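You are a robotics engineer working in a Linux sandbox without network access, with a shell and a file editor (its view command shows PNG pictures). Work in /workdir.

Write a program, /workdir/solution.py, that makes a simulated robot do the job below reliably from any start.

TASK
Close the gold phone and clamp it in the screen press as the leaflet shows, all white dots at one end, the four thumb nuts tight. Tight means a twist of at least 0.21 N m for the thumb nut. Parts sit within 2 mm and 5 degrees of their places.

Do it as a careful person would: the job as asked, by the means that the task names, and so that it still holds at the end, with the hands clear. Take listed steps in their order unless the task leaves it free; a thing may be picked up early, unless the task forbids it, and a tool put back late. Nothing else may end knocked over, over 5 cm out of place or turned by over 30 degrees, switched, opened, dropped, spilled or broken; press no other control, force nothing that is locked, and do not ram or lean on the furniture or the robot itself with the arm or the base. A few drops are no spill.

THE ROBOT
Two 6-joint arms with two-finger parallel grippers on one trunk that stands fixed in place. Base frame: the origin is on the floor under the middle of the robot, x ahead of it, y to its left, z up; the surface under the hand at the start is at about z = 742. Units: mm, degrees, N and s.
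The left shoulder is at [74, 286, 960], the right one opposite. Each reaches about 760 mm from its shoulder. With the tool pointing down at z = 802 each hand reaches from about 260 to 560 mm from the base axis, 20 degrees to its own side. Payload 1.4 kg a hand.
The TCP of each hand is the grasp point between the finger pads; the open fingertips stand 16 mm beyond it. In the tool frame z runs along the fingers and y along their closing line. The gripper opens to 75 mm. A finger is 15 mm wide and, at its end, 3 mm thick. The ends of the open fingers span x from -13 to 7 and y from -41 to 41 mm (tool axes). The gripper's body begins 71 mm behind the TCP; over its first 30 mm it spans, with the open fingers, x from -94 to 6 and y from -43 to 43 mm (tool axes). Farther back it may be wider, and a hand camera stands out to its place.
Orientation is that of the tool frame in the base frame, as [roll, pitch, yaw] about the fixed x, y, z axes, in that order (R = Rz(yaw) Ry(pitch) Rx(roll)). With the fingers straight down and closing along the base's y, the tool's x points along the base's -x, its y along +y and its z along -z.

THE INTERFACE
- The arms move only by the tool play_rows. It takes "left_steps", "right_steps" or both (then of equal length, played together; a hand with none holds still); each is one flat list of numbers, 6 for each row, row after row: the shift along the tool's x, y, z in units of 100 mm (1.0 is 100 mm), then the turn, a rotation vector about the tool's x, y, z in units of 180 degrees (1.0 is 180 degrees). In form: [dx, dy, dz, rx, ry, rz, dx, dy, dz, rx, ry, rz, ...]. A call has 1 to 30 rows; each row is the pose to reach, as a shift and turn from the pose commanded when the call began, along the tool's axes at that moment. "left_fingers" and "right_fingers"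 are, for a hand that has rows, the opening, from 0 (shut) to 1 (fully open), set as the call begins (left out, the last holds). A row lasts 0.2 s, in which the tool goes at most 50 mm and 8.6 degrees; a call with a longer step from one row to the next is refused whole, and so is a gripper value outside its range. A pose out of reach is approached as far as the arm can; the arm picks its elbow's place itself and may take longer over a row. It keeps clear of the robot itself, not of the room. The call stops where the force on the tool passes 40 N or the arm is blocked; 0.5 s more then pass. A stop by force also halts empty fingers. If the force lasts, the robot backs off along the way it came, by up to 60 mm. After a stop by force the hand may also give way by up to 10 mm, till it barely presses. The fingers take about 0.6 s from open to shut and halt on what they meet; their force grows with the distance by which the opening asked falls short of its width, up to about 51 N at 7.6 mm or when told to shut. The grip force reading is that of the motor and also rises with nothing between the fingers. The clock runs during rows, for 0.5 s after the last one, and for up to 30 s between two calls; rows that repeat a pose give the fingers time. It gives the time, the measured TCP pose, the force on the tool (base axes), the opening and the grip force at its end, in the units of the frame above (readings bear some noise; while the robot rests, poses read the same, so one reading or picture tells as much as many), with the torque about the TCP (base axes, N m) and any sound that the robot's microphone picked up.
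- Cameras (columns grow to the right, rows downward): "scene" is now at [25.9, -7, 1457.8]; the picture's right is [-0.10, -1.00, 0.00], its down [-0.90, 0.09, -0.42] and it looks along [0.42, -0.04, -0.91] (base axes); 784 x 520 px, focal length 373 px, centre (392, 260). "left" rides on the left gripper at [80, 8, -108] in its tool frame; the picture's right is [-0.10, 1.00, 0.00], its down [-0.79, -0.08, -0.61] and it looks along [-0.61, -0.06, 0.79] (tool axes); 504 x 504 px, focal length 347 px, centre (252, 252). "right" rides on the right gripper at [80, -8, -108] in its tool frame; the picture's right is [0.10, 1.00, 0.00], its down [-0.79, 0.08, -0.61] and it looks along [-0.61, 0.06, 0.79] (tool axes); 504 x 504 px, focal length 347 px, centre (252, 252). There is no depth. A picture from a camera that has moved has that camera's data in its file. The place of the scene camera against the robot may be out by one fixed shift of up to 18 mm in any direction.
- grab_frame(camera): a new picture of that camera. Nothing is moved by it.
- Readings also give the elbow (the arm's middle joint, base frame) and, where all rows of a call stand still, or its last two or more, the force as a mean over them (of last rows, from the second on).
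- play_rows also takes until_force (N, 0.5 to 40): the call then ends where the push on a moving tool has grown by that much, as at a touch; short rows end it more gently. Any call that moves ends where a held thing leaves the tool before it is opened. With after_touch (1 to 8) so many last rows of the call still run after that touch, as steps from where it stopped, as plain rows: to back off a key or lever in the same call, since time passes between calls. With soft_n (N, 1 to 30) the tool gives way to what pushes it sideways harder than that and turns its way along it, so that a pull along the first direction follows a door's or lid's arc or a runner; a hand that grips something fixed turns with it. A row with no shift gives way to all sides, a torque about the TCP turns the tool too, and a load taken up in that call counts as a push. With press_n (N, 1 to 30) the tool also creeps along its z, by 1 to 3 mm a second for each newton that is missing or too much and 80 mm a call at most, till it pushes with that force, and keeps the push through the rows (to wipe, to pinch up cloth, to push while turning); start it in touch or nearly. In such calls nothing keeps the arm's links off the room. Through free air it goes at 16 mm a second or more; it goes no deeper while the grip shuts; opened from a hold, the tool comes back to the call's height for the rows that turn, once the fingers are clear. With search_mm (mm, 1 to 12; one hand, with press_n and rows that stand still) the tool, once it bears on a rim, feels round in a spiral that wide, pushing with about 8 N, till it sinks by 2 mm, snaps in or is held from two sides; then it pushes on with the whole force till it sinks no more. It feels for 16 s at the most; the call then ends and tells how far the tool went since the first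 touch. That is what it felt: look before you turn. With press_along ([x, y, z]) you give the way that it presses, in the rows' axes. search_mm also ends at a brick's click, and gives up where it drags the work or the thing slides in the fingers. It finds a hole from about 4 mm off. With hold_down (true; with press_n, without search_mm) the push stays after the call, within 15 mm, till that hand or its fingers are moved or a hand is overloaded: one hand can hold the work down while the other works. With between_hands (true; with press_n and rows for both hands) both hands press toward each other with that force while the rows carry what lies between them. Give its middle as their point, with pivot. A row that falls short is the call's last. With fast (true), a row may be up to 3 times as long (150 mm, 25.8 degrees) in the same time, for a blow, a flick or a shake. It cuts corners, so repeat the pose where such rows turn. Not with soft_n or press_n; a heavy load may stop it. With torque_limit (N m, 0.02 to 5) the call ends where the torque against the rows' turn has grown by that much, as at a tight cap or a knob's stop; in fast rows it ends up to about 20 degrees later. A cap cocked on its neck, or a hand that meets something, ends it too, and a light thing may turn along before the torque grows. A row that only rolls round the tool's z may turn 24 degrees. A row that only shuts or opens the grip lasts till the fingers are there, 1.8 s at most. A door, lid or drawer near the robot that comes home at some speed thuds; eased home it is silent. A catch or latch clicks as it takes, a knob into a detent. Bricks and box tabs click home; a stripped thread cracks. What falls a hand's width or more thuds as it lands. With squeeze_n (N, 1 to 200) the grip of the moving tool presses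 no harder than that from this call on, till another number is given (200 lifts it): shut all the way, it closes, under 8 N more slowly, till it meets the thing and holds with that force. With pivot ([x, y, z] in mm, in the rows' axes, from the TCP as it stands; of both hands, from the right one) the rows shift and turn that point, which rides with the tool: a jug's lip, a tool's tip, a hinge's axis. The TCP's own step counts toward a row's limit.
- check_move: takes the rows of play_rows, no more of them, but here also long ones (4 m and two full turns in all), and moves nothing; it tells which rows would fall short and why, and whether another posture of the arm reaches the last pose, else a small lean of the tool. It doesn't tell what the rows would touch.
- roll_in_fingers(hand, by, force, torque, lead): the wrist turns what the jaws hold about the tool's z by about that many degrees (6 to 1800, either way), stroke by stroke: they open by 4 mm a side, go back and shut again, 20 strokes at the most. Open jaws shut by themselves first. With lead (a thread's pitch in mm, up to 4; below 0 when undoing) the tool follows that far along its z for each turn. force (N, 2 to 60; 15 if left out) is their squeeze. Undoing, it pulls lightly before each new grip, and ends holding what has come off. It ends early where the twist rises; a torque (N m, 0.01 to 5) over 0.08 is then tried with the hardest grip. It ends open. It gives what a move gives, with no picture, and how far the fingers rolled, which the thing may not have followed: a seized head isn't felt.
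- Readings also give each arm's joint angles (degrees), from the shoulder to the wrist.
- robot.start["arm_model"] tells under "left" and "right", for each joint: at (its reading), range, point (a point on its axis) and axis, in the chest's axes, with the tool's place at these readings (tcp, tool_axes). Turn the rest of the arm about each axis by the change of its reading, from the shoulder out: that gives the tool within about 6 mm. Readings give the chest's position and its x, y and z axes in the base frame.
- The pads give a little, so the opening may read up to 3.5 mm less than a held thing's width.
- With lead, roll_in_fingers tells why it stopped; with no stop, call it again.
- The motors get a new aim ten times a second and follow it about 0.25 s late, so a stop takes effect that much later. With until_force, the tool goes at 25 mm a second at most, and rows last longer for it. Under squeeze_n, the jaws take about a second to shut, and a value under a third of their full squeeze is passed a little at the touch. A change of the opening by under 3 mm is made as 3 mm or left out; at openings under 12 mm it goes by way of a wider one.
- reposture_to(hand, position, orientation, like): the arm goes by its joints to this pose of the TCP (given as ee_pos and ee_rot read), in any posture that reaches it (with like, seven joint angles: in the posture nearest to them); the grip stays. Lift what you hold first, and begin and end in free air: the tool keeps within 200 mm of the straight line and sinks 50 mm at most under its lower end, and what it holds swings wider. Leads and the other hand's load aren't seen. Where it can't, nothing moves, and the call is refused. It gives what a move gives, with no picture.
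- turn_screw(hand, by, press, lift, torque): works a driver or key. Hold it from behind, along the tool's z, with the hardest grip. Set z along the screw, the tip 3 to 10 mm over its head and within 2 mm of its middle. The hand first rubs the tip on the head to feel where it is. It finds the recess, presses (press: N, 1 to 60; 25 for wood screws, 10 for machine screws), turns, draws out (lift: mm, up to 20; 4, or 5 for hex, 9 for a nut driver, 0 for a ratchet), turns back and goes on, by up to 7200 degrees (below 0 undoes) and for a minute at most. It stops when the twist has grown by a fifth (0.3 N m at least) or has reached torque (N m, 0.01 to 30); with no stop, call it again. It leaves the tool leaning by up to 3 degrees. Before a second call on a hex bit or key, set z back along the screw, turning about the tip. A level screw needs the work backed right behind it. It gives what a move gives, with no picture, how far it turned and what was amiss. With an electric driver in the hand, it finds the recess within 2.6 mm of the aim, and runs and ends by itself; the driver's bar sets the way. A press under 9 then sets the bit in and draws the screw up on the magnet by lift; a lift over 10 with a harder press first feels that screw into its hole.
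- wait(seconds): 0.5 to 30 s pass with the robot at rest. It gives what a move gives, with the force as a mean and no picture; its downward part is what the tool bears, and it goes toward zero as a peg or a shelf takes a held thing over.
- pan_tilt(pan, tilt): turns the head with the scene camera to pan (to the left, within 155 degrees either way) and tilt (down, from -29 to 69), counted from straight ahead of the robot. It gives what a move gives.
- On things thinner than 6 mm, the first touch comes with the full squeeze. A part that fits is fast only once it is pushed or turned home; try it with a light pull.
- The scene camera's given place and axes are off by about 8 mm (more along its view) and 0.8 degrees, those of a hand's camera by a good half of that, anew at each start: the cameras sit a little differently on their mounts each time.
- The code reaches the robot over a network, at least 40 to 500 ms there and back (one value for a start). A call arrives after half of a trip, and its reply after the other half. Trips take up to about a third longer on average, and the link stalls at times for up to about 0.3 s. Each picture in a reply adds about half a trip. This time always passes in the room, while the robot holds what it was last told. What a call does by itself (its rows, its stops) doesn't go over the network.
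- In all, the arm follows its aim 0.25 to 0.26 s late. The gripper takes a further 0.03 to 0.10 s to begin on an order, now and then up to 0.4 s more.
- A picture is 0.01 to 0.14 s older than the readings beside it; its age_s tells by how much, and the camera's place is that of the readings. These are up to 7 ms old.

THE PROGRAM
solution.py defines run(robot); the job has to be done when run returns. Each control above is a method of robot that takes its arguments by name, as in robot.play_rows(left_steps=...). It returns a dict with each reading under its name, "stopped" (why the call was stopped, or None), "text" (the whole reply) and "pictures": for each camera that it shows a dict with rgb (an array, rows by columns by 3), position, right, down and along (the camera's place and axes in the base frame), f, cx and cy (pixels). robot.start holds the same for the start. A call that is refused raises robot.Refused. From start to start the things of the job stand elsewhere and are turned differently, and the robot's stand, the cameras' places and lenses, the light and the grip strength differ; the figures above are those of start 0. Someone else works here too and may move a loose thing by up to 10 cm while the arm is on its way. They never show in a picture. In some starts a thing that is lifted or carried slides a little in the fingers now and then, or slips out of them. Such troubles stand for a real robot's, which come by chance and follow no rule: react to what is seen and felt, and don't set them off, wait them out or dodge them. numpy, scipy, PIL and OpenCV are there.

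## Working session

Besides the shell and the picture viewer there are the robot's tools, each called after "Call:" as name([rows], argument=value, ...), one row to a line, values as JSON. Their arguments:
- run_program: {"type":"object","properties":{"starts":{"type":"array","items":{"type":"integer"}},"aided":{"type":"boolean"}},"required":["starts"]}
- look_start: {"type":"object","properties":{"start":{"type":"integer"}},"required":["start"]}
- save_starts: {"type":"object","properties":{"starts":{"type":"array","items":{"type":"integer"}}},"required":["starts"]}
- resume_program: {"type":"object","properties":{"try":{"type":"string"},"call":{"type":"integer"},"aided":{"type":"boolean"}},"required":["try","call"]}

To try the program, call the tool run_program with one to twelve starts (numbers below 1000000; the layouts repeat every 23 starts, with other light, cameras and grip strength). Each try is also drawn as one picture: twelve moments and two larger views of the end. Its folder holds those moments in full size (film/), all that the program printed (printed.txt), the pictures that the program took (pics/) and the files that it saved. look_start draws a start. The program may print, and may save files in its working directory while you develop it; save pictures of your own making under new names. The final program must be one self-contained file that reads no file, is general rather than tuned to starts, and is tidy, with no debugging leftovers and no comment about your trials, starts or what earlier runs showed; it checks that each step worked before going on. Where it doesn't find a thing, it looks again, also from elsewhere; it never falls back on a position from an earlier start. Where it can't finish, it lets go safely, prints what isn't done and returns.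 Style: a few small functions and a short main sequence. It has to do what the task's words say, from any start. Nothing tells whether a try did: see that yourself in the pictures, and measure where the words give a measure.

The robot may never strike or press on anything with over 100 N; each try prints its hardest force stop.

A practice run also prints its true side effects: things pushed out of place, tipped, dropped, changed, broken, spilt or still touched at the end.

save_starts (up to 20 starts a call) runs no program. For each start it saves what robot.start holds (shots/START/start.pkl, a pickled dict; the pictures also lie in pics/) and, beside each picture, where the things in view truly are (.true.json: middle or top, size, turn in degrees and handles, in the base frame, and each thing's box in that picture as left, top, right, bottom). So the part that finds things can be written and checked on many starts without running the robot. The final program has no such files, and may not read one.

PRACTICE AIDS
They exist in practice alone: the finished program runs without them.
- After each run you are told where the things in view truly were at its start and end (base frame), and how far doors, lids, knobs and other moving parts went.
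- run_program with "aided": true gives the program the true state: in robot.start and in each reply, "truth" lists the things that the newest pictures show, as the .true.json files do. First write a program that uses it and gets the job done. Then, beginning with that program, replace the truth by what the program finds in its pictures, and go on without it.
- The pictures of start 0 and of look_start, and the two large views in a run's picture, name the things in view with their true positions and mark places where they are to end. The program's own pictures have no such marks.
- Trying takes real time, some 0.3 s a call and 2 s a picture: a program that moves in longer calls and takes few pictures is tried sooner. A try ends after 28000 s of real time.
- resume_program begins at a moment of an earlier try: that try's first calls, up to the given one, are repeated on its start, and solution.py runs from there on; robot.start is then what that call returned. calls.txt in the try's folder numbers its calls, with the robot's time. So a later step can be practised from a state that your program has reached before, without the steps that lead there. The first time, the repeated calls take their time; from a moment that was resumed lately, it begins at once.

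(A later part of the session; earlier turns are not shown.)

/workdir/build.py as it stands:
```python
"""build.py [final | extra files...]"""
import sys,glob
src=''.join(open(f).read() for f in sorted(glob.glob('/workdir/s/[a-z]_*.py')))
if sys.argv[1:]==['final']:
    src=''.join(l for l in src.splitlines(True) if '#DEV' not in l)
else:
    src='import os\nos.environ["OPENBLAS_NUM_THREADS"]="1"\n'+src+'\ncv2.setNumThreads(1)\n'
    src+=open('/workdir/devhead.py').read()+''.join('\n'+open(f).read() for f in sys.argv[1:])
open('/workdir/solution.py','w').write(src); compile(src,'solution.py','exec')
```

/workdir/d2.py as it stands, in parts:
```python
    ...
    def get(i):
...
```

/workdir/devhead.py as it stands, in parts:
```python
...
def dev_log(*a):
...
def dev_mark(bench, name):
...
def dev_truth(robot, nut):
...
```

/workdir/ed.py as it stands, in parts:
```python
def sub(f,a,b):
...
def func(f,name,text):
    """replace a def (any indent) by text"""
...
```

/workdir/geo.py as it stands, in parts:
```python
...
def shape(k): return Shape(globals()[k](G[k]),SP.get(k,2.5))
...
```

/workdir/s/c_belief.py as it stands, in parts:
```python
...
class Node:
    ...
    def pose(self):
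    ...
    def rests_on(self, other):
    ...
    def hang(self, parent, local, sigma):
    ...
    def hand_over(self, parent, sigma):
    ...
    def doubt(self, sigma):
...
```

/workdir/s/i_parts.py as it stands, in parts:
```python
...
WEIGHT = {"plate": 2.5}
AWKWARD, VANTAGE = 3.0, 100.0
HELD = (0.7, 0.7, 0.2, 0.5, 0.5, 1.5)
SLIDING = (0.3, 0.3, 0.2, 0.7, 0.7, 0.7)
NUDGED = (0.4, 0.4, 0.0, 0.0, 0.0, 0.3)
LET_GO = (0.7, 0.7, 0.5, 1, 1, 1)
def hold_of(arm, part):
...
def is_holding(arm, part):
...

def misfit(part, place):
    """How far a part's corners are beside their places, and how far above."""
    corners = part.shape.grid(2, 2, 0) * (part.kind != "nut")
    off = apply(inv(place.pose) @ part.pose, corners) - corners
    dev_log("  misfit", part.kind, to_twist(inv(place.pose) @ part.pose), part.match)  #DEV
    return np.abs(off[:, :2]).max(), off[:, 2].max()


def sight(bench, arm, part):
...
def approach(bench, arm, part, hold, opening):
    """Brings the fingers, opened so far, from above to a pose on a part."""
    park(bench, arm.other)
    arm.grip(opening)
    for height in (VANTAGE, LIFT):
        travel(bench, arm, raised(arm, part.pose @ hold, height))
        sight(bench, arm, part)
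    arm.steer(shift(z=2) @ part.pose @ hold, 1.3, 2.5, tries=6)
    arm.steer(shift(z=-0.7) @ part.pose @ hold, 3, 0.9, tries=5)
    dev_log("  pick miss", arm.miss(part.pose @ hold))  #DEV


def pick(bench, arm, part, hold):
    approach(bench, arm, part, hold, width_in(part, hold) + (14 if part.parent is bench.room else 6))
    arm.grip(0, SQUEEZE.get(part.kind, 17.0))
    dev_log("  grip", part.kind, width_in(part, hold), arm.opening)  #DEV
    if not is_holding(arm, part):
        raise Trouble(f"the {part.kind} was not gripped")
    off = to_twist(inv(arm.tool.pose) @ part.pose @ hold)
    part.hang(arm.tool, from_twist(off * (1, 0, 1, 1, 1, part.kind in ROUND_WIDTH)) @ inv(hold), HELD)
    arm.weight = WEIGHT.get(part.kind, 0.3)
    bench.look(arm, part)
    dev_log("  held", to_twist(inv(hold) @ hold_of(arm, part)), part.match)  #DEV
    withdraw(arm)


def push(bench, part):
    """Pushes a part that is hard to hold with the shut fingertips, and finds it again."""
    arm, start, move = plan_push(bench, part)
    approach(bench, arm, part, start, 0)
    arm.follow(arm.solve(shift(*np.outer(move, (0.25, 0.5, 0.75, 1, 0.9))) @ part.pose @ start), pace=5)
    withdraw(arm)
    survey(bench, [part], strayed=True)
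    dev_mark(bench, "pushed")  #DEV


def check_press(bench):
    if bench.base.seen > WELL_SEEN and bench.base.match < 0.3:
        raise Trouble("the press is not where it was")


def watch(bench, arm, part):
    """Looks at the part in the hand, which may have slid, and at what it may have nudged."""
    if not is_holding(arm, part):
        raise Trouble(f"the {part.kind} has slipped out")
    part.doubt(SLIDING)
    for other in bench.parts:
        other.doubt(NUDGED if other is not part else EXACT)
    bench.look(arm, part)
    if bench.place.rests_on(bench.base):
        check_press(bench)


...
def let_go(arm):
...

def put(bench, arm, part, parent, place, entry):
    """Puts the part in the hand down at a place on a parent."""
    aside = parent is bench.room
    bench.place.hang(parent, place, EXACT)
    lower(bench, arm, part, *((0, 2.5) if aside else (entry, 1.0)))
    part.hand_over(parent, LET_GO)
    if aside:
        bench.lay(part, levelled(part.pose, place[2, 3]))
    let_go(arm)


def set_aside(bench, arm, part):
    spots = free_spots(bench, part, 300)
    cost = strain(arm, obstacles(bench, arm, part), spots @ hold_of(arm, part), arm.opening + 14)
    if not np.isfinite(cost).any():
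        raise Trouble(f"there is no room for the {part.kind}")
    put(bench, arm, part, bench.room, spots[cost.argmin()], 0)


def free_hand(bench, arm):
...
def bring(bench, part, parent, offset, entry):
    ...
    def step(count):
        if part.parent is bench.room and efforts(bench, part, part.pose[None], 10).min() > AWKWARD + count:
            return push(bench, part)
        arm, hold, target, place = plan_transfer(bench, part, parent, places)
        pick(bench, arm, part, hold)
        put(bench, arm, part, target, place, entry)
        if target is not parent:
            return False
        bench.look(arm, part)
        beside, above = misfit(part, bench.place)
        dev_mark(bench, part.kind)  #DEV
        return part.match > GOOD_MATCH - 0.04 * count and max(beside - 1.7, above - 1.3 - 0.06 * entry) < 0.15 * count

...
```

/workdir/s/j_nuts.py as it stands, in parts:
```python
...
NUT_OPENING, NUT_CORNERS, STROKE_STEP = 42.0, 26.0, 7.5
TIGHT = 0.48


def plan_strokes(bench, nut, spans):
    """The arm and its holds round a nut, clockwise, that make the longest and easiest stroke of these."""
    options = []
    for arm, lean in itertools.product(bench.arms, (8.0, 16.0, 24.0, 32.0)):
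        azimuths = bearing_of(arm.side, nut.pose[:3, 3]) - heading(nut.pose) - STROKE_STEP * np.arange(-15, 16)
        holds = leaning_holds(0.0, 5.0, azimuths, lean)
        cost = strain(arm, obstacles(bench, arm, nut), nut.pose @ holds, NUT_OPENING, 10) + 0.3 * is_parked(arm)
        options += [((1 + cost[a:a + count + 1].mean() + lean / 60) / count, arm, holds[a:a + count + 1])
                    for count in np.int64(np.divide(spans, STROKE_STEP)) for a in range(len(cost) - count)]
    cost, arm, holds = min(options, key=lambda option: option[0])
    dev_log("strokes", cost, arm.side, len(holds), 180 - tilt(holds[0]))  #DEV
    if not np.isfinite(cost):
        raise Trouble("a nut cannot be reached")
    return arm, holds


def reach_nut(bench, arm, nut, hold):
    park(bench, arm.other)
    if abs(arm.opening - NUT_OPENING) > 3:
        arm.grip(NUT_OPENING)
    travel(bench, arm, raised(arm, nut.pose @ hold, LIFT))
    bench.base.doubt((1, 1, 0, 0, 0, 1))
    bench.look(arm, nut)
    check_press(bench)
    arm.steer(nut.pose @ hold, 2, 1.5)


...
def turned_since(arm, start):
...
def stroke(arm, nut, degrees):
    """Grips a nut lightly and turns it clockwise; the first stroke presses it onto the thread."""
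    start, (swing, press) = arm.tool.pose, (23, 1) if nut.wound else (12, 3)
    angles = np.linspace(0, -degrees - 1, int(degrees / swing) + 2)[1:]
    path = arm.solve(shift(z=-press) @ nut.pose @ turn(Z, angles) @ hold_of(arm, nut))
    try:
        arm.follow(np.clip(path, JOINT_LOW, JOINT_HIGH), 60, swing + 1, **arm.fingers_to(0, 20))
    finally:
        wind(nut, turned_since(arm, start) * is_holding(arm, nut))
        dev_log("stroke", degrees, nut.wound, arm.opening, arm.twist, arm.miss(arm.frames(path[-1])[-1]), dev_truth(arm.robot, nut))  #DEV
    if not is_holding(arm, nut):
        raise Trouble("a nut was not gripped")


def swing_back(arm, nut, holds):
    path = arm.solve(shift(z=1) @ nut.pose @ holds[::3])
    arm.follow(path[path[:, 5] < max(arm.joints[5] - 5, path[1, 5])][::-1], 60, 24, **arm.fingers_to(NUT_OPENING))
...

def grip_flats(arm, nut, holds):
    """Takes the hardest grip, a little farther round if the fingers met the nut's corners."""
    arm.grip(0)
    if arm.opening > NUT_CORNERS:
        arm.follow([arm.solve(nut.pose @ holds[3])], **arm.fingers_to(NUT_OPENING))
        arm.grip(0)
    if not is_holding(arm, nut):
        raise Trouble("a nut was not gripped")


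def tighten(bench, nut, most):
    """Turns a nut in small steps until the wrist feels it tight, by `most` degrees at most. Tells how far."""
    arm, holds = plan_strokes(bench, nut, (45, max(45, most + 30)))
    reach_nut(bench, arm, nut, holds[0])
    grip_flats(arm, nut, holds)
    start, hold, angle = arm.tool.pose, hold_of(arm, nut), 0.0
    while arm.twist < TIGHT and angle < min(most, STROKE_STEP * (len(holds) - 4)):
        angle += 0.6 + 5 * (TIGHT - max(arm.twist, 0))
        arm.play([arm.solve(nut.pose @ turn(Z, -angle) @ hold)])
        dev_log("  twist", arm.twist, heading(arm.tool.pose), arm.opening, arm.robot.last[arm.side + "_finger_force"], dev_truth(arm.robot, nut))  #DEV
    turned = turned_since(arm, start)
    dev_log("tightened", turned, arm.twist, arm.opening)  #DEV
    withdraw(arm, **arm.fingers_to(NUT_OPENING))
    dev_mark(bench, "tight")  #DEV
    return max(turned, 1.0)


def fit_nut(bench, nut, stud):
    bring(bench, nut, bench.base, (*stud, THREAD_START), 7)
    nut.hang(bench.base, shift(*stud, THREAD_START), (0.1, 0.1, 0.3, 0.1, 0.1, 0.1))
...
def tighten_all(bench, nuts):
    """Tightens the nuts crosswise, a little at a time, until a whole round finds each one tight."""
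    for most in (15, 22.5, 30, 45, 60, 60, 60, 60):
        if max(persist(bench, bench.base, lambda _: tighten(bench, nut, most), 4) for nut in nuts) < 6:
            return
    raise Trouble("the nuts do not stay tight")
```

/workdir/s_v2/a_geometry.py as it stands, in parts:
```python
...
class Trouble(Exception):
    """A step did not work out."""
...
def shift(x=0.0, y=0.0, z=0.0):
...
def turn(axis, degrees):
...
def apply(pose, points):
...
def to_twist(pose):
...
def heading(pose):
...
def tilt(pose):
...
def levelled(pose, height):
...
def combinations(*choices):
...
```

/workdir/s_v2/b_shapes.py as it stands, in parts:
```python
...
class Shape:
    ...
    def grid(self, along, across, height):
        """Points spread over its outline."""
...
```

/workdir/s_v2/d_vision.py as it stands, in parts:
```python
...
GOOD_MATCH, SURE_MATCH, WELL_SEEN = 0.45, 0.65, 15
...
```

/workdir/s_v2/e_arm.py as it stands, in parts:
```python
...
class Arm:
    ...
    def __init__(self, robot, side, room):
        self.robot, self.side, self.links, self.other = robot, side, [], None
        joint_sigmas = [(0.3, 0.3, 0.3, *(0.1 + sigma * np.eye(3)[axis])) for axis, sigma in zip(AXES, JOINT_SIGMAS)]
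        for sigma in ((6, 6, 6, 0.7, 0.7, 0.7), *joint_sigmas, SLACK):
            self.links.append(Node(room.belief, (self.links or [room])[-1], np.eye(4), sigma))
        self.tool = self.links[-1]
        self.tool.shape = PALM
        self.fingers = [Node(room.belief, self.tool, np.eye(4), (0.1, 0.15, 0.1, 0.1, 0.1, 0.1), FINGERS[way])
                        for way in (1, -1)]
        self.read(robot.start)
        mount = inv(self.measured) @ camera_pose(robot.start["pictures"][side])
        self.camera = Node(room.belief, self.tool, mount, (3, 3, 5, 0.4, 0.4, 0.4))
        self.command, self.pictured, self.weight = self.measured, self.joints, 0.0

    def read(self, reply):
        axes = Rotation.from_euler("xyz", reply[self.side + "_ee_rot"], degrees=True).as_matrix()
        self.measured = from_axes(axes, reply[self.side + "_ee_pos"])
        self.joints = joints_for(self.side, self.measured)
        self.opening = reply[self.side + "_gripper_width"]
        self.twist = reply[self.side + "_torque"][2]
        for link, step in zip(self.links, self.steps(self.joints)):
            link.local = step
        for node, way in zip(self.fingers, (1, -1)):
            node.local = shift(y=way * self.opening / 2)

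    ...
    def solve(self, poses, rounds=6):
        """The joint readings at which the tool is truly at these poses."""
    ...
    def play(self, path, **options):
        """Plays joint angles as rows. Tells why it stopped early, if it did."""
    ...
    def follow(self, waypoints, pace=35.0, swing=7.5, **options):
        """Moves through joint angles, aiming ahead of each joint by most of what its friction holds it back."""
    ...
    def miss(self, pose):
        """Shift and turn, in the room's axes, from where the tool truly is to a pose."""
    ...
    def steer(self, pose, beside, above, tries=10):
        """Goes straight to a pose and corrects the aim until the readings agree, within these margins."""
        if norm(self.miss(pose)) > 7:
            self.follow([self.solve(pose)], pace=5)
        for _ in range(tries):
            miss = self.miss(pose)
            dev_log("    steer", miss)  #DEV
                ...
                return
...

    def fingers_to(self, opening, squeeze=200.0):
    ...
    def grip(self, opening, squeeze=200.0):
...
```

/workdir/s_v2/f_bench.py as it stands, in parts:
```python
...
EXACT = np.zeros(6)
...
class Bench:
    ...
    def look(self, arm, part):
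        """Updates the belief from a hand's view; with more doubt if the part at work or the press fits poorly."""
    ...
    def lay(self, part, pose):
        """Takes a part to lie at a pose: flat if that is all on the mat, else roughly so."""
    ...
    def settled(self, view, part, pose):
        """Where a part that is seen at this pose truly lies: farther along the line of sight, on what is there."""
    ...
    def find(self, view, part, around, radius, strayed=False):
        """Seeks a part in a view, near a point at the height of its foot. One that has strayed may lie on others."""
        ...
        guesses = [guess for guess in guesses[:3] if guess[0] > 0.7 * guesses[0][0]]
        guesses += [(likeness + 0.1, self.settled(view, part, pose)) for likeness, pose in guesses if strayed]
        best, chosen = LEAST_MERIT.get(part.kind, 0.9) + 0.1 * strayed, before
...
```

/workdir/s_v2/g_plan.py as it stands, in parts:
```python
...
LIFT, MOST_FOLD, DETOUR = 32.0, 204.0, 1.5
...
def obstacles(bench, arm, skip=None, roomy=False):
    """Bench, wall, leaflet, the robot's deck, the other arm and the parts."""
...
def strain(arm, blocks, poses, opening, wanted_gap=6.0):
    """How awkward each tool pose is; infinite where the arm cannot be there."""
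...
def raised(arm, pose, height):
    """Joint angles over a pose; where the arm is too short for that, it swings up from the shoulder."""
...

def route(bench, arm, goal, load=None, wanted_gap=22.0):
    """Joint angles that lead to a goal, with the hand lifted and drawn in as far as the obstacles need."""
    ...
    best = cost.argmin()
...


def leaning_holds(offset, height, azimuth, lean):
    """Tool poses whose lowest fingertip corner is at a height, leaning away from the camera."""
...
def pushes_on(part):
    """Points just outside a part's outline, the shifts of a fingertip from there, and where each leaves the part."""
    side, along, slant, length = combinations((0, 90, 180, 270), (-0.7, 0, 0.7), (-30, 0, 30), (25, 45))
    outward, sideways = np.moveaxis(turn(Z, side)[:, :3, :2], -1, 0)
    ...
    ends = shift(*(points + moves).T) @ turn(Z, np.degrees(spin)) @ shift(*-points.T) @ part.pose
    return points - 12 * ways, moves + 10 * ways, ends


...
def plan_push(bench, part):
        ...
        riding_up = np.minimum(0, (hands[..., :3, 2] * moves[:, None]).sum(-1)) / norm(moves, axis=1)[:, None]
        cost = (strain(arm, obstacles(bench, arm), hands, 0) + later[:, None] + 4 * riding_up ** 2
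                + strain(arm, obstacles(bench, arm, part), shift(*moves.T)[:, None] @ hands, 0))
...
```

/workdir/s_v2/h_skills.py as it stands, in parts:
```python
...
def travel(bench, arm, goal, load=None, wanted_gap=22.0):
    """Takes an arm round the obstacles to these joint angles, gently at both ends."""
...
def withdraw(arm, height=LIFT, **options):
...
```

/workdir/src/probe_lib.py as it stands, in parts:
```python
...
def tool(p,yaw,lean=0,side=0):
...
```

```bash
cd /workdir && python3 - <<'E' 2>&1 | tail
from ed import *
# nuts
sub('j','TIGHT = 0.48\n','TIGHT, TAUT = 0.34, 0.08\n')
sub('j','leaning_holds(0.0, 5.0, azimuths, lean)','leaning_holds(0.0, 6.0, azimuths, lean)')
sub('j','''    if not is_holding(arm, nut):
        raise Trouble("a nut was not gripped")


def swing_back''','''    if not is_holding(arm, nut):
        raise Trouble("a nut was not gripped")
    arm.own_twist += 0.1 * np.clip(arm.twist, -0.1, 0.1)


def swing_back''')
sub('e','self.twist = reply[self.side + "_torque"][2]','self.twist = reply[self.side + "_torque"][2] - self.own_twist')
sub('e','self.robot, self.side, self.links, self.other = robot, side, [], None\n','self.robot, self.side, self.links, self.other = robot, side, [], None\n        self.hold, self.weight, self.own_twist = np.eye(4), 0.0, 0.09\n')
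sub('e','self.command, self.pictured, self.weight = self.measured, self.joints, 0.0','self.command, self.pictured = self.measured, self.joints')
func('j','grip_flats','''
def grip_flats(arm, nut, holds):
    """Takes the hardest grip, a little farther round if the fingers met the nut's corners."""
    arm.grip(0)
    if arm.opening > NUT_CORNERS:
        arm.grip(NUT_OPENING)
        arm.steer(nut.pose @ holds[3], 2, 1.2)
        arm.grip(0)
    if not is_holding(arm, nut):
        raise Trouble("a nut was not gripped")
''')
sub('j','arm.steer(nut.pose @ hold, 2, 1.5)','arm.steer(nut.pose @ hold, 2, 1.2)')
func('j','tighten','''
def tighten(bench, nut, most):
    """Turns a nut in small steps until the wrist feels it tight. Tells by how many degrees it gave way."""
    arm, holds = plan_strokes(bench, nut, (45, most + 30))
    reach_nut(bench, arm, nut, holds[0])
    grip_flats(arm, nut, holds)
    slack, hold, angle = arm.tool.pose, hold_of(arm, nut), 0.0
    while arm.twist < TIGHT and angle < STROKE_STEP * (len(holds) - 4):
        if arm.twist < TAUT:
            slack = arm.tool.pose
        angle += 0.7 + 5 * (TIGHT - max(arm.twist, -TAUT))
        arm.play([arm.solve(shift(z=1) @ nut.pose @ turn(Z, -angle) @ hold)])
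        dev_log("  twist", arm.twist, heading(arm.tool.pose), arm.opening, arm.miss(nut.pose @ holds[0])[2], dev_truth(arm.robot, nut))  #DEV
    given = max(1.0, turned_since(arm, slack)) if arm.twist >= TIGHT else most
    dev_log("tightened", given, arm.twist, arm.opening, arm.own_twist, "low", arm.miss(nut.pose @ holds[0])[2])  #DEV
    withdraw(arm, **arm.fingers_to(NUT_OPENING))
    dev_mark(bench, "tight")  #DEV
    return given
''')
sub('j','for most in (15, 22.5, 30, 45, 60, 60, 60, 60):','for most in (30, 45, 60, 90, 90, 90, 90, 90):')
# vantage
sub('i','AWKWARD, VANTAGE = 3.0, 100.0','AWKWARD = 3.0')
func('i','sight','''
def sight(bench, arm, part, from_afar):
    """Looks at a part, and from afar seeks it near by if it fits poorly. It must not have moved much."""
    expected = part.pose
    part.doubt((3, 3, 0, 0, 0, 3))
    view = bench.look(arm, part)
    if from_afar and part.match < SURE_MATCH and part.parent is bench.room:
        bench.find(view, part, expected[:3, 3], 130, strayed=True)
    change = to_twist(inv(expected) @ part.pose)
    missed = part.match < GOOD_MATCH - 0.1 and (from_afar or part.seen > WELL_SEEN)
    if missed or norm(change[:3]) > 15 or abs(change[5]) > 15:
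        raise Trouble(f"the {part.kind} is not where it was")
''')
sub('i','''    for height in (VANTAGE, LIFT):
        travel(bench, arm, raised(arm, part.pose @ hold, height))
        sight(bench, arm, part)
''','''    travel(bench, arm, vantage(bench, arm, part, part.pose @ hold))
    sight(bench, arm, part, from_afar=True)
    travel(bench, arm, raised(arm, part.pose @ hold, LIFT))
    sight(bench, arm, part, from_afar=False)
''')
sub('g','''def route(''','''def vantage(bench, arm, part, pose):
    """Joint angles, on the way to a pose, at which the hand's camera has a good view of a part."""
    azimuth, lean, distance = combinations(np.arange(0, 360, 20), (0, 12, 24, 36), (100, 135, 170))
    poses = shift(*part.pose[:3, 3]) @ turn(Z, azimuth) @ turn(Y, 180 - lean) @ shift(z=-distance)
    cost = strain(arm, obstacles(bench, arm, roomy=True), poses, arm.opening, 30) + lean / 50 + distance / 200
    return arm.solve(poses[(cost + norm(poses[:, :3, 1] - pose[:3, 1], axis=1) / 2).argmin()])


def route(''')
# push
sub('i','''    approach(bench, arm, part, start, 0)
    arm.follow(arm.solve(shift(*np.outer(move, (0.25, 0.5, 0.75, 1, 0.9))) @ part.pose @ start), pace=5)
''','''    approach(bench, arm, part, start, 3)
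    path = shift(*np.outer(move, (0.1, 0.4, 0.7, 1, 0.9))) @ shift(z=-4) @ part.pose @ start
    arm.follow(arm.solve(path), pace=5)
''')
sub('g','side, along, slant, length = combinations((0, 90, 180, 270), (-0.7, 0, 0.7), (-30, 0, 30), (25, 45))','side, along, slant, length, gap = combinations((0, 90, 180, 270), (-0.7, 0, 0.7), (-30, 0, 30), (25, 45), (12, 20))')
sub('g','return points - 12 * ways, moves + 10 * ways, ends','return points - gap[:, None] * ways, moves + (gap[:, None] - 2) * ways, ends')
sub('g','4 * riding_up ** 2','2 * riding_up ** 2')
sub('f','guesses += [(likeness + 0.1, self.settled(view, part, pose)) for likeness, pose in guesses if strayed]','''rests = [(likeness, self.settled(view, part, pose)) for likeness, pose in guesses if strayed]
        guesses += [(likeness + 0.1 * (tilt(pose) < 8), pose) for likeness, pose in rests]''')
# lower / put
sub('i','SLIDING = (0.3, 0.3, 0.2, 0.7, 0.7, 0.7)','SLIDING = (0.3, 0.3, 0.15, 0.4, 0.4, 0.5)')
func('i','misfit','''
def misfit(part, place):
    """How far a part's corners are beside their places at most, and how far each is above."""
    corners = part.shape.grid(2, 2, 0) * (part.kind != "nut")
    off = apply(inv(place.pose) @ part.pose, corners) - corners
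    dev_log("  misfit", part.kind, to_twist(inv(place.pose) @ part.pose), part.match)  #DEV
    return np.abs(off[:, :2]).max() - (part.kind == "nut"), off[:, 2]
''')
sub('i','''    arm.weight = WEIGHT.get(part.kind, 0.3)
''','''    arm.hold, arm.weight = hold, WEIGHT.get(part.kind, 0.3)
''')
func('i','lower','''
def lower(bench, arm, part, entry):
    """Lowers a held part onto its place, past guides of height `entry`, until it is seen to sit there."""
    def over(height):
        return bench.place.pose @ shift(z=height) @ hold_of(arm, part)

    travel(bench, arm, raised(arm, over(entry), LIFT), part)
    watch(bench, arm, part)
    for leeway in (1.0, 1.1, 1.3, 1.6):
        arm.steer(over(entry + 4), 2.5, 2.5)
        watch(bench, arm, part)
        arm.steer(over(entry + 2), 0.6, 1.2, tries=8)
        if entry > 4:
            arm.steer(over(entry - 3), 1, 2, tries=4)
        arm.steer(over(-0.8), 2, 1, tries=5)
        watch(bench, arm, part)
        beside, above = misfit(part, bench.place)
        if beside < leeway * (0.9 + 0.4 * (entry > 2)) and above.mean() < leeway * (0.8 + 0.06 * entry):
            return
    raise Trouble(f"the {part.kind} does not go down")
''')
func('i','put','''
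def put(bench, arm, part, parent, place, entry):
    """Puts the part in the hand at its place on a parent."""
    bench.place.hang(parent, place, EXACT)
    lower(bench, arm, part, entry)
    part.hand_over(parent, LET_GO)
    let_go(arm)


def lay_down(bench, arm, part, spot):
    """Lays the part in the hand on a free spot."""
    travel(bench, arm, raised(arm, spot @ arm.hold, LIFT), part)
    watch(bench, arm, part)
    arm.steer(spot @ shift(z=3) @ arm.hold, 5, 2.5, tries=5)
    arm.steer(spot @ arm.hold, 6, 1.2, tries=5)
    watch(bench, arm, part)
    bench.lay(part, levelled(part.pose, spot[2, 3]))
    let_go(arm)
''')
sub('i','''    if bench.place.rests_on(bench.base):
        check_press(bench)
''','''    check_press(bench)
''')
sub('i','spots @ hold_of(arm, part), arm.opening + 14)','spots @ arm.hold, arm.opening + 14)')
sub('i','put(bench, arm, part, bench.room, spots[cost.argmin()], 0)','lay_down(bench, arm, part, spots[cost.argmin()])')
sub('i','''        put(bench, arm, part, target, place, entry)
        if target is not parent:
            return False
''','''        if target is not parent:
            return lay_down(bench, arm, part, place)
        put(bench, arm, part, parent, place, entry)
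''')
sub('i','above - 1.3 - 0.06 * entry','above.max() - 1.3 - 0.06 * entry')
sub('e','''        if norm(self.miss(pose)) > 7:
''','''        if norm(self.miss(pose) * (1, 1, 1, 3, 3, 3)) > 7:
''')
E
python3 build.py; cat s/a_geometry.py | sed -n 1,75p; cat t11.py
```

```text
"""Closes the gold phone and clamps it in the screen press.

Shape models are matched to the pictures. One Kalman filter holds the places of the parts and the errors of
the arms and cameras, so that every picture improves both. Units: mm, degrees, N and N m.
"""
import itertools

import cv2
import numpy as np
from numpy.linalg import inv, norm
from scipy import fft
from scipy.linalg import block_diag
from scipy.ndimage import gaussian_filter1d, maximum_filter1d
from scipy.optimize import linprog
from scipy.spatial import ConvexHull
from scipy.spatial.transform import Rotation

X, Y, Z = 0, 1, 2
SURFACE = 742.0


class Trouble(Exception):
    """A step did not work out."""


# ---------------------------------------------------------------- poses, singly or in stacks

def shift(x=0.0, y=0.0, z=0.0):
    place = np.stack(np.broadcast_arrays(x, y, z), -1)
    pose = np.zeros(place.shape[:-1] + (4, 4)) + np.eye(4)
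    pose[..., :3, 3] = place
    return pose


def turn(axis, degrees):
    angle, i, j = np.radians(degrees), (axis + 1) % 3, (axis + 2) % 3
    pose = np.zeros(angle.shape + (4, 4)) + np.eye(4)
    pose[..., i, i] = pose[..., j, j] = np.cos(angle)
    pose[..., j, i], pose[..., i, j] = np.sin(angle), -np.sin(angle)
    return pose


def apply(pose, points):
    place = pose[:3, 3] if pose.ndim == 2 else pose[..., None, :3, 3]
    return np.asarray(points, float) @ pose[..., :3, :3].swapaxes(-1, -2) + place


def to_twist(pose):
    return np.r_[pose[:3, 3], np.degrees(Rotation.from_matrix(pose[:3, :3]).as_rotvec())]


def from_axes(axes, place):
    pose = shift(*place)
    pose[:3, :3] = axes
    return pose


def from_twist(twist):
    return from_axes(cv2.Rodrigues(np.radians(twist[3:]))[0], twist[:3])


def heading(pose):
    return np.degrees(np.arctan2(pose[1, 0], pose[0, 0]))


def tilt(pose):
    return np.degrees(np.arccos(min(1.0, pose[2, 2])))


def bearing_of(side, points):
    x, y, _ = np.moveaxis(points - np.array(SHOULDER[side]), -1, 0)
    return np.degrees(np.arctan2(y, x))


def levelled(pose, height):
"""planning on true layouts"""
from d2 import *
class R:
    def __init__(s,k): s.start=pickle.load(open(f'/workdir/shots/{k}/start.pkl','rb'))
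def true_bench(k):
    b=Bench(R(k)); seen={}
    for c in ('scene','left','right'):
        J=json.load(open(f'/workdir/shots/{k}/pics/000_{c}.true.json')); J=J['things'] if isinstance(J,dict) else J
        for kind,pose in truth_of(J): seen[(kind,round(pose[0,3]),round(pose[1,3]))]=pose
    for (kind,_,_),pose in seen.items():
        P=[p for p in b.parts if p.kind==kind and p.pose[2,3]<0]
        if P: P[0].hang(b.room,pose,EXACT)
    for a in b.arms:
        a.joints=np.array(PARKED[a.side])
    return b
if __name__=='__main__':
    g=static('022_start1'); v,T=g(9); M=[t for t in T if t.name=='mat'][0].pose; S=[t for t in T if t.name=='screen'][0].pose
    print(to_twist(inv(M)@S),heading(M))
    for k in map(int,sys.argv[1:]) if sys.argv[1:] else range(23):
        b=true_bench(k); s=b.parts[4]
        if s.pose[2,3]<0: print(k,'no screen'); continue
        sp=shift(*s.pose[:2,3],SURFACE)@turn(Z,45.)
        b.mat.hang(b.room,sp@shift(*-(inv(M)@S)[:2,3]),EXACT); b.rails.hang(b.room,sp,EXACT)
        E={p:efforts(b,p,p.pose[None],10).min() for p in b.parts[1:] if p.pose[2,3]>0}
        print(k,len(E),' '.join('%s %.1f'%(p.kind,e) for p,e in E.items() if e>1))
        for p,e in E.items():
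            if e>2.2:
                t=time.time(); plan_push(b,p)
```

```bash
cd /workdir && python3 - <<'E' 2>&1 | tail
from ed import *
sub('i','''    bench.look(arm, part)
    check_press(bench)
''','''    bench.look(arm, part)
''')
sub('i','''    for leeway in (1.0, 1.1, 1.3, 1.6):
''','''    for leeway in (1.0, 1.1, 1.3, 1.6):
        check_press(bench)
''')
E
python3 build.py; echo 1900 > limit.txt; time python3 t11.py 5 6 2>&1 | tail
```

```text
[  89.53 -233.98    7.27    1.82   -0.23   -0.25] 44.61473965030733
5 11 screen 1.5 phone 1.1 board inf
push board left inf 37.29 [ 24.99 -18.46  -2.  ] [20.08 28.67 -0.  ] -104.03 15.00 [-26.  79.  18.  69.   4. -73.] -0.04
push board right 39.13 37.29 [ 31.92 -22.46  -2.  ] [24.66 35.22 -0.  ] -104.03 48.00 [ 24.  68.  51.  13.   2. -49.] 0.00
6 11 screen 3.1 board inf
push screen left 29.03 28.66 [81.9 -0.  -2. ] [-46.08 -42.97  -0.  ] 43.00 55.00 [-16.  74.  43.   9.   3.  52.] -0.38
push screen right 30.84 29.03 [-37.33 -39.24  -2.  ] [-52.6   16.08  -0.  ] 12.15 55.00 [ 35.  81.  26.  19.  14. -40.] -0.68
push board left 31.12 29.52 [-24.99  18.46  -2.  ] [-47.14 -28.33  -0.  ] -135.25 55.00 [-22.  82.  28.  17.  14.  60.] -0.27
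push board right inf 39.30 [ 24.99 -18.46  -2.  ] [30.   18.03 -0.  ] -128.03 15.00 [ 32.  79.  18.  69.   5. -70.] 0.00
real	0m10.020s
user	0m7.007s
sys	0m0.479s
```

Call:
run_program(starts=[0,2,3,4,5,6,7,11], aided=true)

```text
start 0: the program ran to its end; ended at 917 s after 450 calls; force stops 0; side effects: none; picture: runs/027_start0/film.png
truly, at the start (base frame, mm): screen press base middle [466.0, 72.0, 770.0], turned -66.0 degrees; pressing pad middle [201.0, 60.0, 744.0], turned -45.0 degrees; open gold phone middle [592.0, -31.0, 745.0], turned 53.0 degrees; small logic board middle [487.0, -309.0, 744.0], turned -64.0 degrees; narrow silver battery middle [465.0, -212.0, 744.0], turned 163.0 degrees; small phone screen middle [647.0, -95.0, 751.0], turned 45.0 degrees; pressing pad middle [373.0, -59.0, 744.0], turned 108.0 degrees; press plate middle [332.0, 198.0, 756.0], turned 45.0 degrees; thumb nut middle [493.0, -138.0, 749.0], turned 6.0 degrees; thumb nut middle [538.0, -168.0, 749.0], turned 140.0 degrees; thumb nut middle [532.0, -271.0, 749.0], turned -129.0 degrees; thumb nut middle [307.0, 21.0, 749.0], turned 98.0 degrees; tablet main board middle [152.0, 258.0, 751.0], turned -45.0 degrees; tablet battery middle [255.0, 304.0, 745.0], turned -45.0 degrees; tablet battery middle [198.0, 361.0, 745.0], turned -45.0 degrees; press leaflet middle [591.0, 265.0, 873.0], turned -48.0 degrees
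truly, at the end (base frame, mm): screen press base middle [466.0, 72.0, 770.0], turned -66.0 degrees; pressing pad middle [201.0, 60.0, 744.0], turned -45.0 degrees; open gold phone middle [466.0, 73.0, 766.0], turned -66.0 degrees; small phone screen middle [466.0, 72.0, 771.0], turned -66.0 degrees; pressing pad middle [467.0, 72.0, 760.0], turned 114.0 degrees; press plate middle [332.0, 198.0, 756.0], turned 45.0 degrees; thumb nut middle [493.0, -138.0, 749.0], turned 6.0 degrees; thumb nut middle [538.0, -168.0, 749.0], turned 140.0 degrees; thumb nut middle [532.0, -271.0, 749.0], turned -129.0 degrees; thumb nut middle [307.0, 21.0, 749.0], turned 98.0 degrees; tablet battery middle [198.0, 361.0, 745.0], turned -45.0 degrees; tablet battery middle [255.0, 304.0, 745.0], turned -45.0 degrees; tablet main board middle [152.0, 258.0, 751.0], turned -45.0 degrees; open tablet middle [57.0, 467.0, 755.0], turned -45.0 degrees; tablet leaflet middle [218.0, 628.0, 873.0], turned -45.0 degrees; press leaflet middle [591.0, 265.0, 873.0], turned -48.0 degrees
Stopped: the pad is not in its place. Not done: second pad, plate, a nut, a nut, a nut, a nut, tightening the nuts

start 2: the program ran to its end; ended at 1305 s after 834 calls; force stops 0; side effects: none; picture: runs/027_start2/film.png
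truly, at the start (base frame, mm): screen press base middle [473.0, 276.0, 770.0], turned -150.0 degrees; pressing pad middle [280.0, 301.0, 744.0], turned -131.0 degrees; open gold phone middle [610.0, 226.0, 745.0], turned 49.0 degrees; small logic board middle [524.0, 20.0, 744.0], turned -107.0 degrees; narrow silver battery middle [501.0, 158.0, 744.0], turned 39.0 degrees; small phone screen middle [682.0, 152.0, 751.0], turned 45.0 degrees; pressing pad middle [349.0, 122.0, 744.0], turned -75.0 degrees; press plate middle [368.0, 446.0, 756.0], turned 47.0 degrees; thumb nut middle [576.0, 123.0, 749.0], turned 157.0 degrees; thumb nut middle [516.0, 97.0, 749.0], turned 51.0 degrees; thumb nut middle [592.0, -22.0, 747.0], turned -100.0 degrees; thumb nut middle [240.0, 351.0, 749.0], turned -51.0 degrees; tablet main board middle [187.0, 506.0, 751.0], turned -45.0 degrees; tablet battery middle [290.0, 552.0, 745.0], turned -45.0 degrees
truly, at the end (base frame, mm): screen press base middle [473.0, 276.0, 770.0], turned -150.0 degrees; press plate middle [473.0, 277.0, 791.0], turned 30.0 degrees; thumb nut middle [558.0, 273.0, 790.0], turned 141.0 degrees; thumb nut middle [433.0, 202.0, 790.0], turned -171.0 degrees; thumb nut middle [388.0, 280.0, 790.0], turned -92.0 degrees; thumb nut middle [513.0, 351.0, 790.0], turned -58.0 degrees; tablet main board middle [187.0, 506.0, 751.0], turned -45.0 degrees; tablet battery middle [290.0, 552.0, 745.0], turned -45.0 degrees; tablet battery middle [233.0, 608.0, 745.0], turned -45.0 degrees; small camera middle [-42.0, 552.0, 745.0], turned -45.0 degrees; tablet speaker middle [-32.0, 633.0, 745.0], turned -45.0 degrees; open tablet middle [92.0, 714.0, 755.0], turned -45.0 degrees

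start 3: the program ran to its end; ended at 1264 s after 900 calls; force stops 0; side effects: none; picture: runs/027_start3/film.png
truly, at the start (base frame, mm): screen press base middle [559.0, 240.0, 770.0], turned -44.0 degrees; pressing pad middle [269.0, 190.0, 744.0], turned -49.0 degrees; open gold phone middle [643.0, 99.0, 745.0], turned 43.0 degrees; small logic board middle [539.0, 36.0, 744.0], turned 117.0 degrees; narrow silver battery middle [568.0, -88.0, 744.0], turned -140.0 degrees; small phone screen middle [712.0, 46.0, 751.0], turned 43.0 degrees; pressing pad middle [402.0, 106.0, 744.0], turned 36.0 degrees; press plate middle [367.0, 298.0, 756.0], turned 47.0 degrees; thumb nut middle [451.0, 36.0, 749.0], turned -142.0 degrees; thumb nut middle [500.0, -64.0, 749.0], turned -179.0 degrees; thumb nut middle [623.0, -31.0, 749.0], turned -152.0 degrees; thumb nut middle [447.0, 216.0, 749.0], turned -28.0 degrees; shield can middle [194.0, 322.0, 744.0], turned -45.0 degrees; tablet main board middle [223.0, 400.0, 751.0], turned -45.0 degrees; tablet battery middle [325.0, 445.0, 745.0], turned -45.0 degrees; tablet battery middle [269.0, 502.0, 745.0], turned -45.0 degrees
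truly, at the end (base frame, mm): screen press base middle [559.0, 240.0, 770.0], turned -44.0 degrees; pressing pad middle [269.0, 190.0, 744.0], turned -49.0 degrees; open gold phone middle [559.0, 240.0, 766.0], turned -44.0 degrees; small logic board middle [530.0, 265.0, 766.0], turned -44.0 degrees; narrow silver battery middle [361.0, 72.0, 744.0], turned -30.0 degrees; small phone screen middle [712.0, 46.0, 751.0], turned 43.0 degrees; pressing pad middle [559.0, 239.0, 760.0], turned -45.0 degrees; press plate middle [367.0, 298.0, 756.0], turned 47.0 degrees; thumb nut middle [451.0, 36.0, 749.0], turned -142.0 degrees; thumb nut middle [500.0, -64.0, 749.0], turned -179.0 degrees; thumb nut middle [623.0, -31.0, 749.0], turned -152.0 degrees; thumb nut middle [447.0, 216.0, 749.0], turned -28.0 degrees; tablet main board middle [223.0, 400.0, 751.0], turned -45.0 degrees; shield can middle [194.0, 322.0, 744.0], turned -45.0 degrees; tablet battery middle [269.0, 502.0, 745.0], turned -45.0 degrees; tablet battery middle [325.0, 445.0, 745.0], turned -45.0 degrees
Stopped: the battery does not go down. Not done: battery, screen, second pad, plate, a nut, a nut, a nut, a nut, tightening the nuts

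start 4: the program crashed; ended at 1900 s after 1199 calls; force stops 0; side effects: press nut1 is still touched; picture: runs/027_start4/film.png
truly, at the start (base frame, mm): screen press base middle [509.0, 54.0, 770.0], turned -2.0 degrees; pressing pad middle [269.0, 62.0, 744.0], turned -44.0 degrees; open gold phone middle [646.0, -40.0, 745.0], turned 39.0 degrees; small logic board middle [467.0, -130.0, 744.0], turned 67.0 degrees; narrow silver battery middle [573.0, -198.0, 744.0], turned 126.0 degrees; small phone screen middle [702.0, -102.0, 751.0], turned 42.0 degrees; pressing pad middle [371.0, -45.0, 744.0], turned 138.0 degrees; press plate middle [403.0, 198.0, 756.0], turned 45.0 degrees; thumb nut middle [574.0, -121.0, 749.0], turned 131.0 degrees; thumb nut middle [550.0, -266.0, 749.0], turned -62.0 degrees; thumb nut middle [661.0, -197.0, 749.0], turned -31.0 degrees; thumb nut middle [333.0, 86.0, 749.0], turned 134.0 degrees; shield can middle [194.0, 180.0, 744.0], turned -45.0 degrees; tablet main board middle [223.0, 258.0, 751.0], turned -45.0 degrees; tablet battery middle [325.0, 304.0, 745.0], turned -45.0 degrees; tablet battery middle [269.0, 361.0, 745.0], turned -45.0 degrees
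truly, at the end (base frame, mm): screen press base middle [509.0, 54.0, 770.0], turned -2.0 degrees; press plate middle [508.0, 54.0, 791.0], turned -1.0 degrees; thumb nut middle [436.0, 11.0, 790.0], turned 128.0 degrees; thumb nut middle [438.0, 101.0, 791.0], turned -6.0 degrees; thumb nut middle [580.0, 7.0, 791.0], turned 60.0 degrees; thumb nut middle [582.0, 97.0, 790.0], turned 131.0 degrees; tablet battery middle [325.0, 304.0, 745.0], turned -45.0 degrees; shield can middle [194.0, 180.0, 744.0], turned -45.0 degrees; tablet main board middle [223.0, 258.0, 751.0], turned -45.0 degrees; press leaflet middle [661.0, 286.0, 873.0], turned -44.0 degrees; tablet battery middle [269.0, 361.0, 745.0], turned -45.0 degrees
Traceback (most recent call last):
  File "solution.py", line 1557, in run
    action(bench, *details)
    ~~~~~~^^^^^^^^^^^^^^^^^
  File "solution.py", line 1508, in tighten_all
    if max(persist(bench, bench.base, lambda _: tighten(bench, nut, most), 4) for nut in nuts) < 6:
       ~~~^^^^^^^^^^^^^^^^^^^^^^^^^^^^^^^^^^^^^^^^^^^^^^^^^^^^^^^^^^^^^^^^^^^^^^^^^^^^^^^^^^^^
  File "solution.py", line 1508, in <genexpr>
    if max(persist(bench, bench.base, lambda _: tighten(bench, nut, most), 4) for nut in nuts) < 6:
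           ~~~~~~~^^^^^^^^^^^^^^^^^^^^^^^^^^^^^^^^^^^^^^^^^^^^^^^^^^^^^^^^^^^
  File "solution.py", line 1349, in persist
    if result := step(count):
                 ~~~~^^^^^^^
  File "solution.py", line 1508, in <lambda>
    if max(persist(bench, bench.base, lambda _: tighten(bench, nut, most), 4) for nut in nuts) < 6:
                                                ~~~~~~~^^^^^^^^^^^^^^^^^^
  File "solution.py", line 1489, in tighten
    arm.play([arm.solve(shift(z=1) @ nut.pose @ turn(Z, -angle) @ hold)])
    ~~~~~~~~^^^^^^^^^^^^^^^^^^^^^^^^^^^^^^^^^^^^^^^^^^^^^^^^^^^^^^^^^^^^^
  File "solution.py", line 660, in play
    reply = self.robot.play_rows(**{self.side + "_steps": rows.ravel().tolist()}, **options)
  File "solution.py", line 1601, in call
    if _os.path.exists('/workdir/STOP') or _os.path.exists('STOP') or _DEV['t'] > float(open('/workdir/limit.txt').read()): raise RuntimeError('dev cut-off')
                                                                                                                            ^^^^^^^^^^^^^^^^^^^^^^^^^^^^^^^^^
RuntimeError: dev cut-off

start 5: the program ran to its end; ended at 429 s after 257 calls; force stops 0; side effects: none; picture: runs/027_start5/film.png
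truly, at the start (base frame, mm): screen press base middle [494.0, 186.0, 770.0], turned 136.0 degrees; pressing pad middle [247.0, 148.0, 744.0], turned -42.0 degrees; open gold phone middle [621.0, 77.0, 745.0], turned 38.0 degrees; small logic board middle [697.0, -43.0, 744.0], turned -95.0 degrees; narrow silver battery middle [398.0, -40.0, 744.0], turned 44.0 degrees; small phone screen middle [682.0, 11.0, 751.0], turned 45.0 degrees; pressing pad middle [389.0, 75.0, 744.0], turned -68.0 degrees; press plate middle [368.0, 304.0, 756.0], turned 45.0 degrees; thumb nut middle [484.0, -24.0, 749.0], turned 63.0 degrees; thumb nut middle [575.0, -59.0, 749.0], turned 115.0 degrees; thumb nut middle [451.0, -71.0, 749.0], turned 94.0 degrees; thumb nut middle [271.0, 231.0, 749.0], turned -165.0 degrees; tablet battery middle [290.0, 410.0, 745.0], turned -45.0 degrees; tablet main board middle [187.0, 364.0, 751.0], turned -45.0 degrees; tablet battery middle [233.0, 467.0, 745.0], turned -45.0 degrees; press leaflet middle [691.0, 331.0, 873.0], turned -44.0 degrees
truly, at the end (base frame, mm): screen press base middle [494.0, 186.0, 770.0], turned 136.0 degrees; pressing pad middle [247.0, 148.0, 744.0], turned -42.0 degrees; open gold phone middle [494.0, 187.0, 766.0], turned 136.0 degrees; small logic board middle [712.0, -30.0, 744.0], turned -95.0 degrees; narrow silver battery middle [398.0, -40.0, 744.0], turned 44.0 degrees; small phone screen middle [682.0, 11.0, 751.0], turned 45.0 degrees; pressing pad middle [494.0, 186.0, 760.0], turned -44.0 degrees; press plate middle [368.0, 304.0, 756.0], turned 45.0 degrees; thumb nut middle [484.0, -24.0, 749.0], turned 63.0 degrees; thumb nut middle [575.0, -59.0, 749.0], turned 115.0 degrees; thumb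 nut middle [451.0, -71.0, 749.0], turned 94.0 degrees; thumb nut middle [271.0, 231.0, 749.0], turned -165.0 degrees; tablet main board middle [187.0, 364.0, 751.0], turned -45.0 degrees; tablet battery middle [233.0, 467.0, 745.0], turned -45.0 degrees; tablet battery middle [290.0, 410.0, 745.0], turned -45.0 degrees; open tablet middle [92.0, 573.0, 755.0], turned -45.0 degrees
Stopped: the board is not in its place. Not done: board, battery, screen, second pad, plate, a nut, a nut, a nut, a nut, tightening the nuts

start 6: the program ran to its end; ended at 693 s after 313 calls; force stops 0; side effects: none; picture: runs/027_start6/film.png
truly, at the start (base frame, mm): screen press base middle [450.0, 239.0, 770.0], turned 56.0 degrees; pressing pad middle [230.0, 230.0, 744.0], turned -45.0 degrees; open gold phone middle [617.0, 145.0, 745.0], turned 39.0 degrees; small logic board middle [691.0, 13.0, 743.0], turned -119.0 degrees; narrow silver battery middle [518.0, 101.0, 744.0], turned -52.0 degrees; small phone screen middle [674.0, 86.0, 751.0], turned 43.0 degrees; pressing pad middle [339.0, 120.0, 744.0], turned -45.0 degrees; press plate middle [368.0, 375.0, 756.0], turned 45.0 degrees; thumb nut middle [450.0, 74.0, 749.0], turned 98.0 degrees; thumb nut middle [537.0, 5.0, 749.0], turned 69.0 degrees; thumb nut middle [504.0, -41.0, 749.0], turned -158.0 degrees; thumb nut middle [258.0, 299.0, 749.0], turned -87.0 degrees; tablet battery middle [290.0, 481.0, 745.0], turned -45.0 degrees; tablet main board middle [187.0, 435.0, 751.0], turned -45.0 degrees; tablet battery middle [233.0, 537.0, 745.0], turned -45.0 degrees; press leaflet middle [687.0, 376.0, 873.0], turned -44.0 degrees
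truly, at the end (base frame, mm): screen press base middle [450.0, 239.0, 770.0], turned 56.0 degrees; pressing pad middle [230.0, 230.0, 744.0], turned -45.0 degrees; open gold phone middle [450.0, 239.0, 766.0], turned 56.0 degrees; small logic board middle [389.0, 205.0, 772.0], turned 92.0 degrees; narrow silver battery middle [518.0, 101.0, 744.0], turned -52.0 degrees; small phone screen middle [674.0, 86.0, 751.0], turned 43.0 degrees; pressing pad middle [449.0, 240.0, 760.0], turned 56.0 degrees; press plate middle [368.0, 375.0, 756.0], turned 45.0 degrees; thumb nut middle [450.0, 74.0, 749.0], turned 98.0 degrees; thumb nut middle [537.0, 5.0, 749.0], turned 69.0 degrees; thumb nut middle [504.0, -41.0, 749.0], turned -158.0 degrees; thumb nut middle [258.0, 299.0, 749.0], turned -87.0 degrees; tablet main board middle [187.0, 435.0, 751.0], turned -45.0 degrees; tablet battery middle [290.0, 481.0, 745.0], turned -45.0 degrees; tablet battery middle [233.0, 537.0, 745.0], turned -45.0 degrees; open tablet middle [92.0, 643.0, 755.0], turned -45.0 degrees
Stopped: the board was not gripped. Not done: board, battery, screen, second pad, plate, a nut, a nut, a nut, a nut, tightening the nuts

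start 7: the program ran to its end; ended at 1357 s after 890 calls; force stops 0; side effects: none; picture: runs/027_start7/film.png
truly, at the start (base frame, mm): screen press base middle [425.0, 54.0, 770.0], turned -45.0 degrees; pressing pad middle [230.0, 88.0, 744.0], turned -45.0 degrees; open gold phone middle [624.0, 2.0, 745.0], turned 46.0 degrees; small logic board middle [510.0, -215.0, 744.0], turned -72.0 degrees; narrow silver battery middle [483.0, -124.0, 744.0], turned 11.0 degrees; small phone screen middle [678.0, -51.0, 751.0], turned 44.0 degrees; pressing pad middle [390.0, -86.0, 744.0], turned 150.0 degrees; press plate middle [365.0, 229.0, 756.0], turned 43.0 degrees; thumb nut middle [455.0, -170.0, 749.0], turned -93.0 degrees; thumb nut middle [533.0, -62.0, 749.0], turned 110.0 degrees; thumb nut middle [636.0, -181.0, 747.0], turned 84.0 degrees; thumb nut middle [271.0, 150.0, 749.0], turned -117.0 degrees; tablet main board middle [187.0, 293.0, 751.0], turned -45.0 degrees; tablet battery middle [290.0, 339.0, 745.0], turned -45.0 degrees; tablet battery middle [233.0, 396.0, 745.0], turned -45.0 degrees
truly, at the end (base frame, mm): screen press base middle [425.0, 54.0, 770.0], turned -45.0 degrees; press plate middle [425.0, 54.0, 791.0], turned -46.0 degrees; thumb nut middle [343.0, 74.0, 790.0], turned 80.0 degrees; thumb nut middle [508.0, 35.0, 790.0], turned 107.0 degrees; thumb nut middle [444.0, -29.0, 790.0], turned 141.0 degrees; thumb nut middle [407.0, 137.0, 790.0], turned 165.0 degrees; tablet battery middle [233.0, 396.0, 745.0], turned -45.0 degrees; tablet main board middle [187.0, 293.0, 751.0], turned -45.0 degrees; tablet battery middle [290.0, 339.0, 745.0], turned -45.0 degrees; open tablet middle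 [92.0, 502.0, 755.0], turned -45.0 degrees; tablet leaflet middle [254.0, 664.0, 873.0], turned -45.0 degrees

start 11: the program ran to its end; ended at 1723 s after 1162 calls; force stops 0; side effects: none; picture: runs/027_start11/film.png
truly, at the start (base frame, mm): screen press base middle [494.0, 177.0, 770.0], turned -46.0 degrees; pressing pad middle [229.0, 161.0, 744.0], turned -41.0 degrees; open gold phone middle [619.0, 70.0, 745.0], turned 49.0 degrees; small logic board middle [537.0, -143.0, 744.0], turned 17.0 degrees; narrow silver battery middle [444.0, -35.0, 744.0], turned -38.0 degrees; small phone screen middle [674.0, 12.0, 751.0], turned 44.0 degrees; pressing pad middle [352.0, 44.0, 744.0], turned -115.0 degrees; press plate middle [368.0, 307.0, 756.0], turned 45.0 degrees; thumb nut middle [530.0, -2.0, 749.0], turned 47.0 degrees; thumb nut middle [496.0, -99.0, 749.0], turned -145.0 degrees; thumb nut middle [599.0, -62.0, 749.0], turned 158.0 degrees; thumb nut middle [309.0, 186.0, 749.0], turned -26.0 degrees; tablet main board middle [187.0, 364.0, 751.0], turned -45.0 degrees; tablet battery middle [290.0, 410.0, 745.0], turned -45.0 degrees; tablet battery middle [233.0, 467.0, 745.0], turned -45.0 degrees
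truly, at the end (base frame, mm): screen press base middle [494.0, 178.0, 770.0], turned -46.0 degrees; press plate middle [494.0, 178.0, 791.0], turned 134.0 degrees; thumb nut middle [576.0, 157.0, 790.0], turned 25.0 degrees; thumb nut middle [476.0, 261.0, 790.0], turned -131.0 degrees; thumb nut middle [512.0, 95.0, 790.0], turned 152.0 degrees; thumb nut middle [411.0, 198.0, 790.0], turned -22.0 degrees; tablet main board middle [187.0, 364.0, 751.0], turned -45.0 degrees; tablet battery middle [233.0, 467.0, 745.0], turned -45.0 degrees; tablet battery middle [290.0, 410.0, 745.0], turned -45.0 degrees; open tablet middle [92.0, 573.0, 755.0], turned -45.0 degrees; tablet leaflet middle [254.0, 734.0, 873.0], turned -45.0 degrees
```

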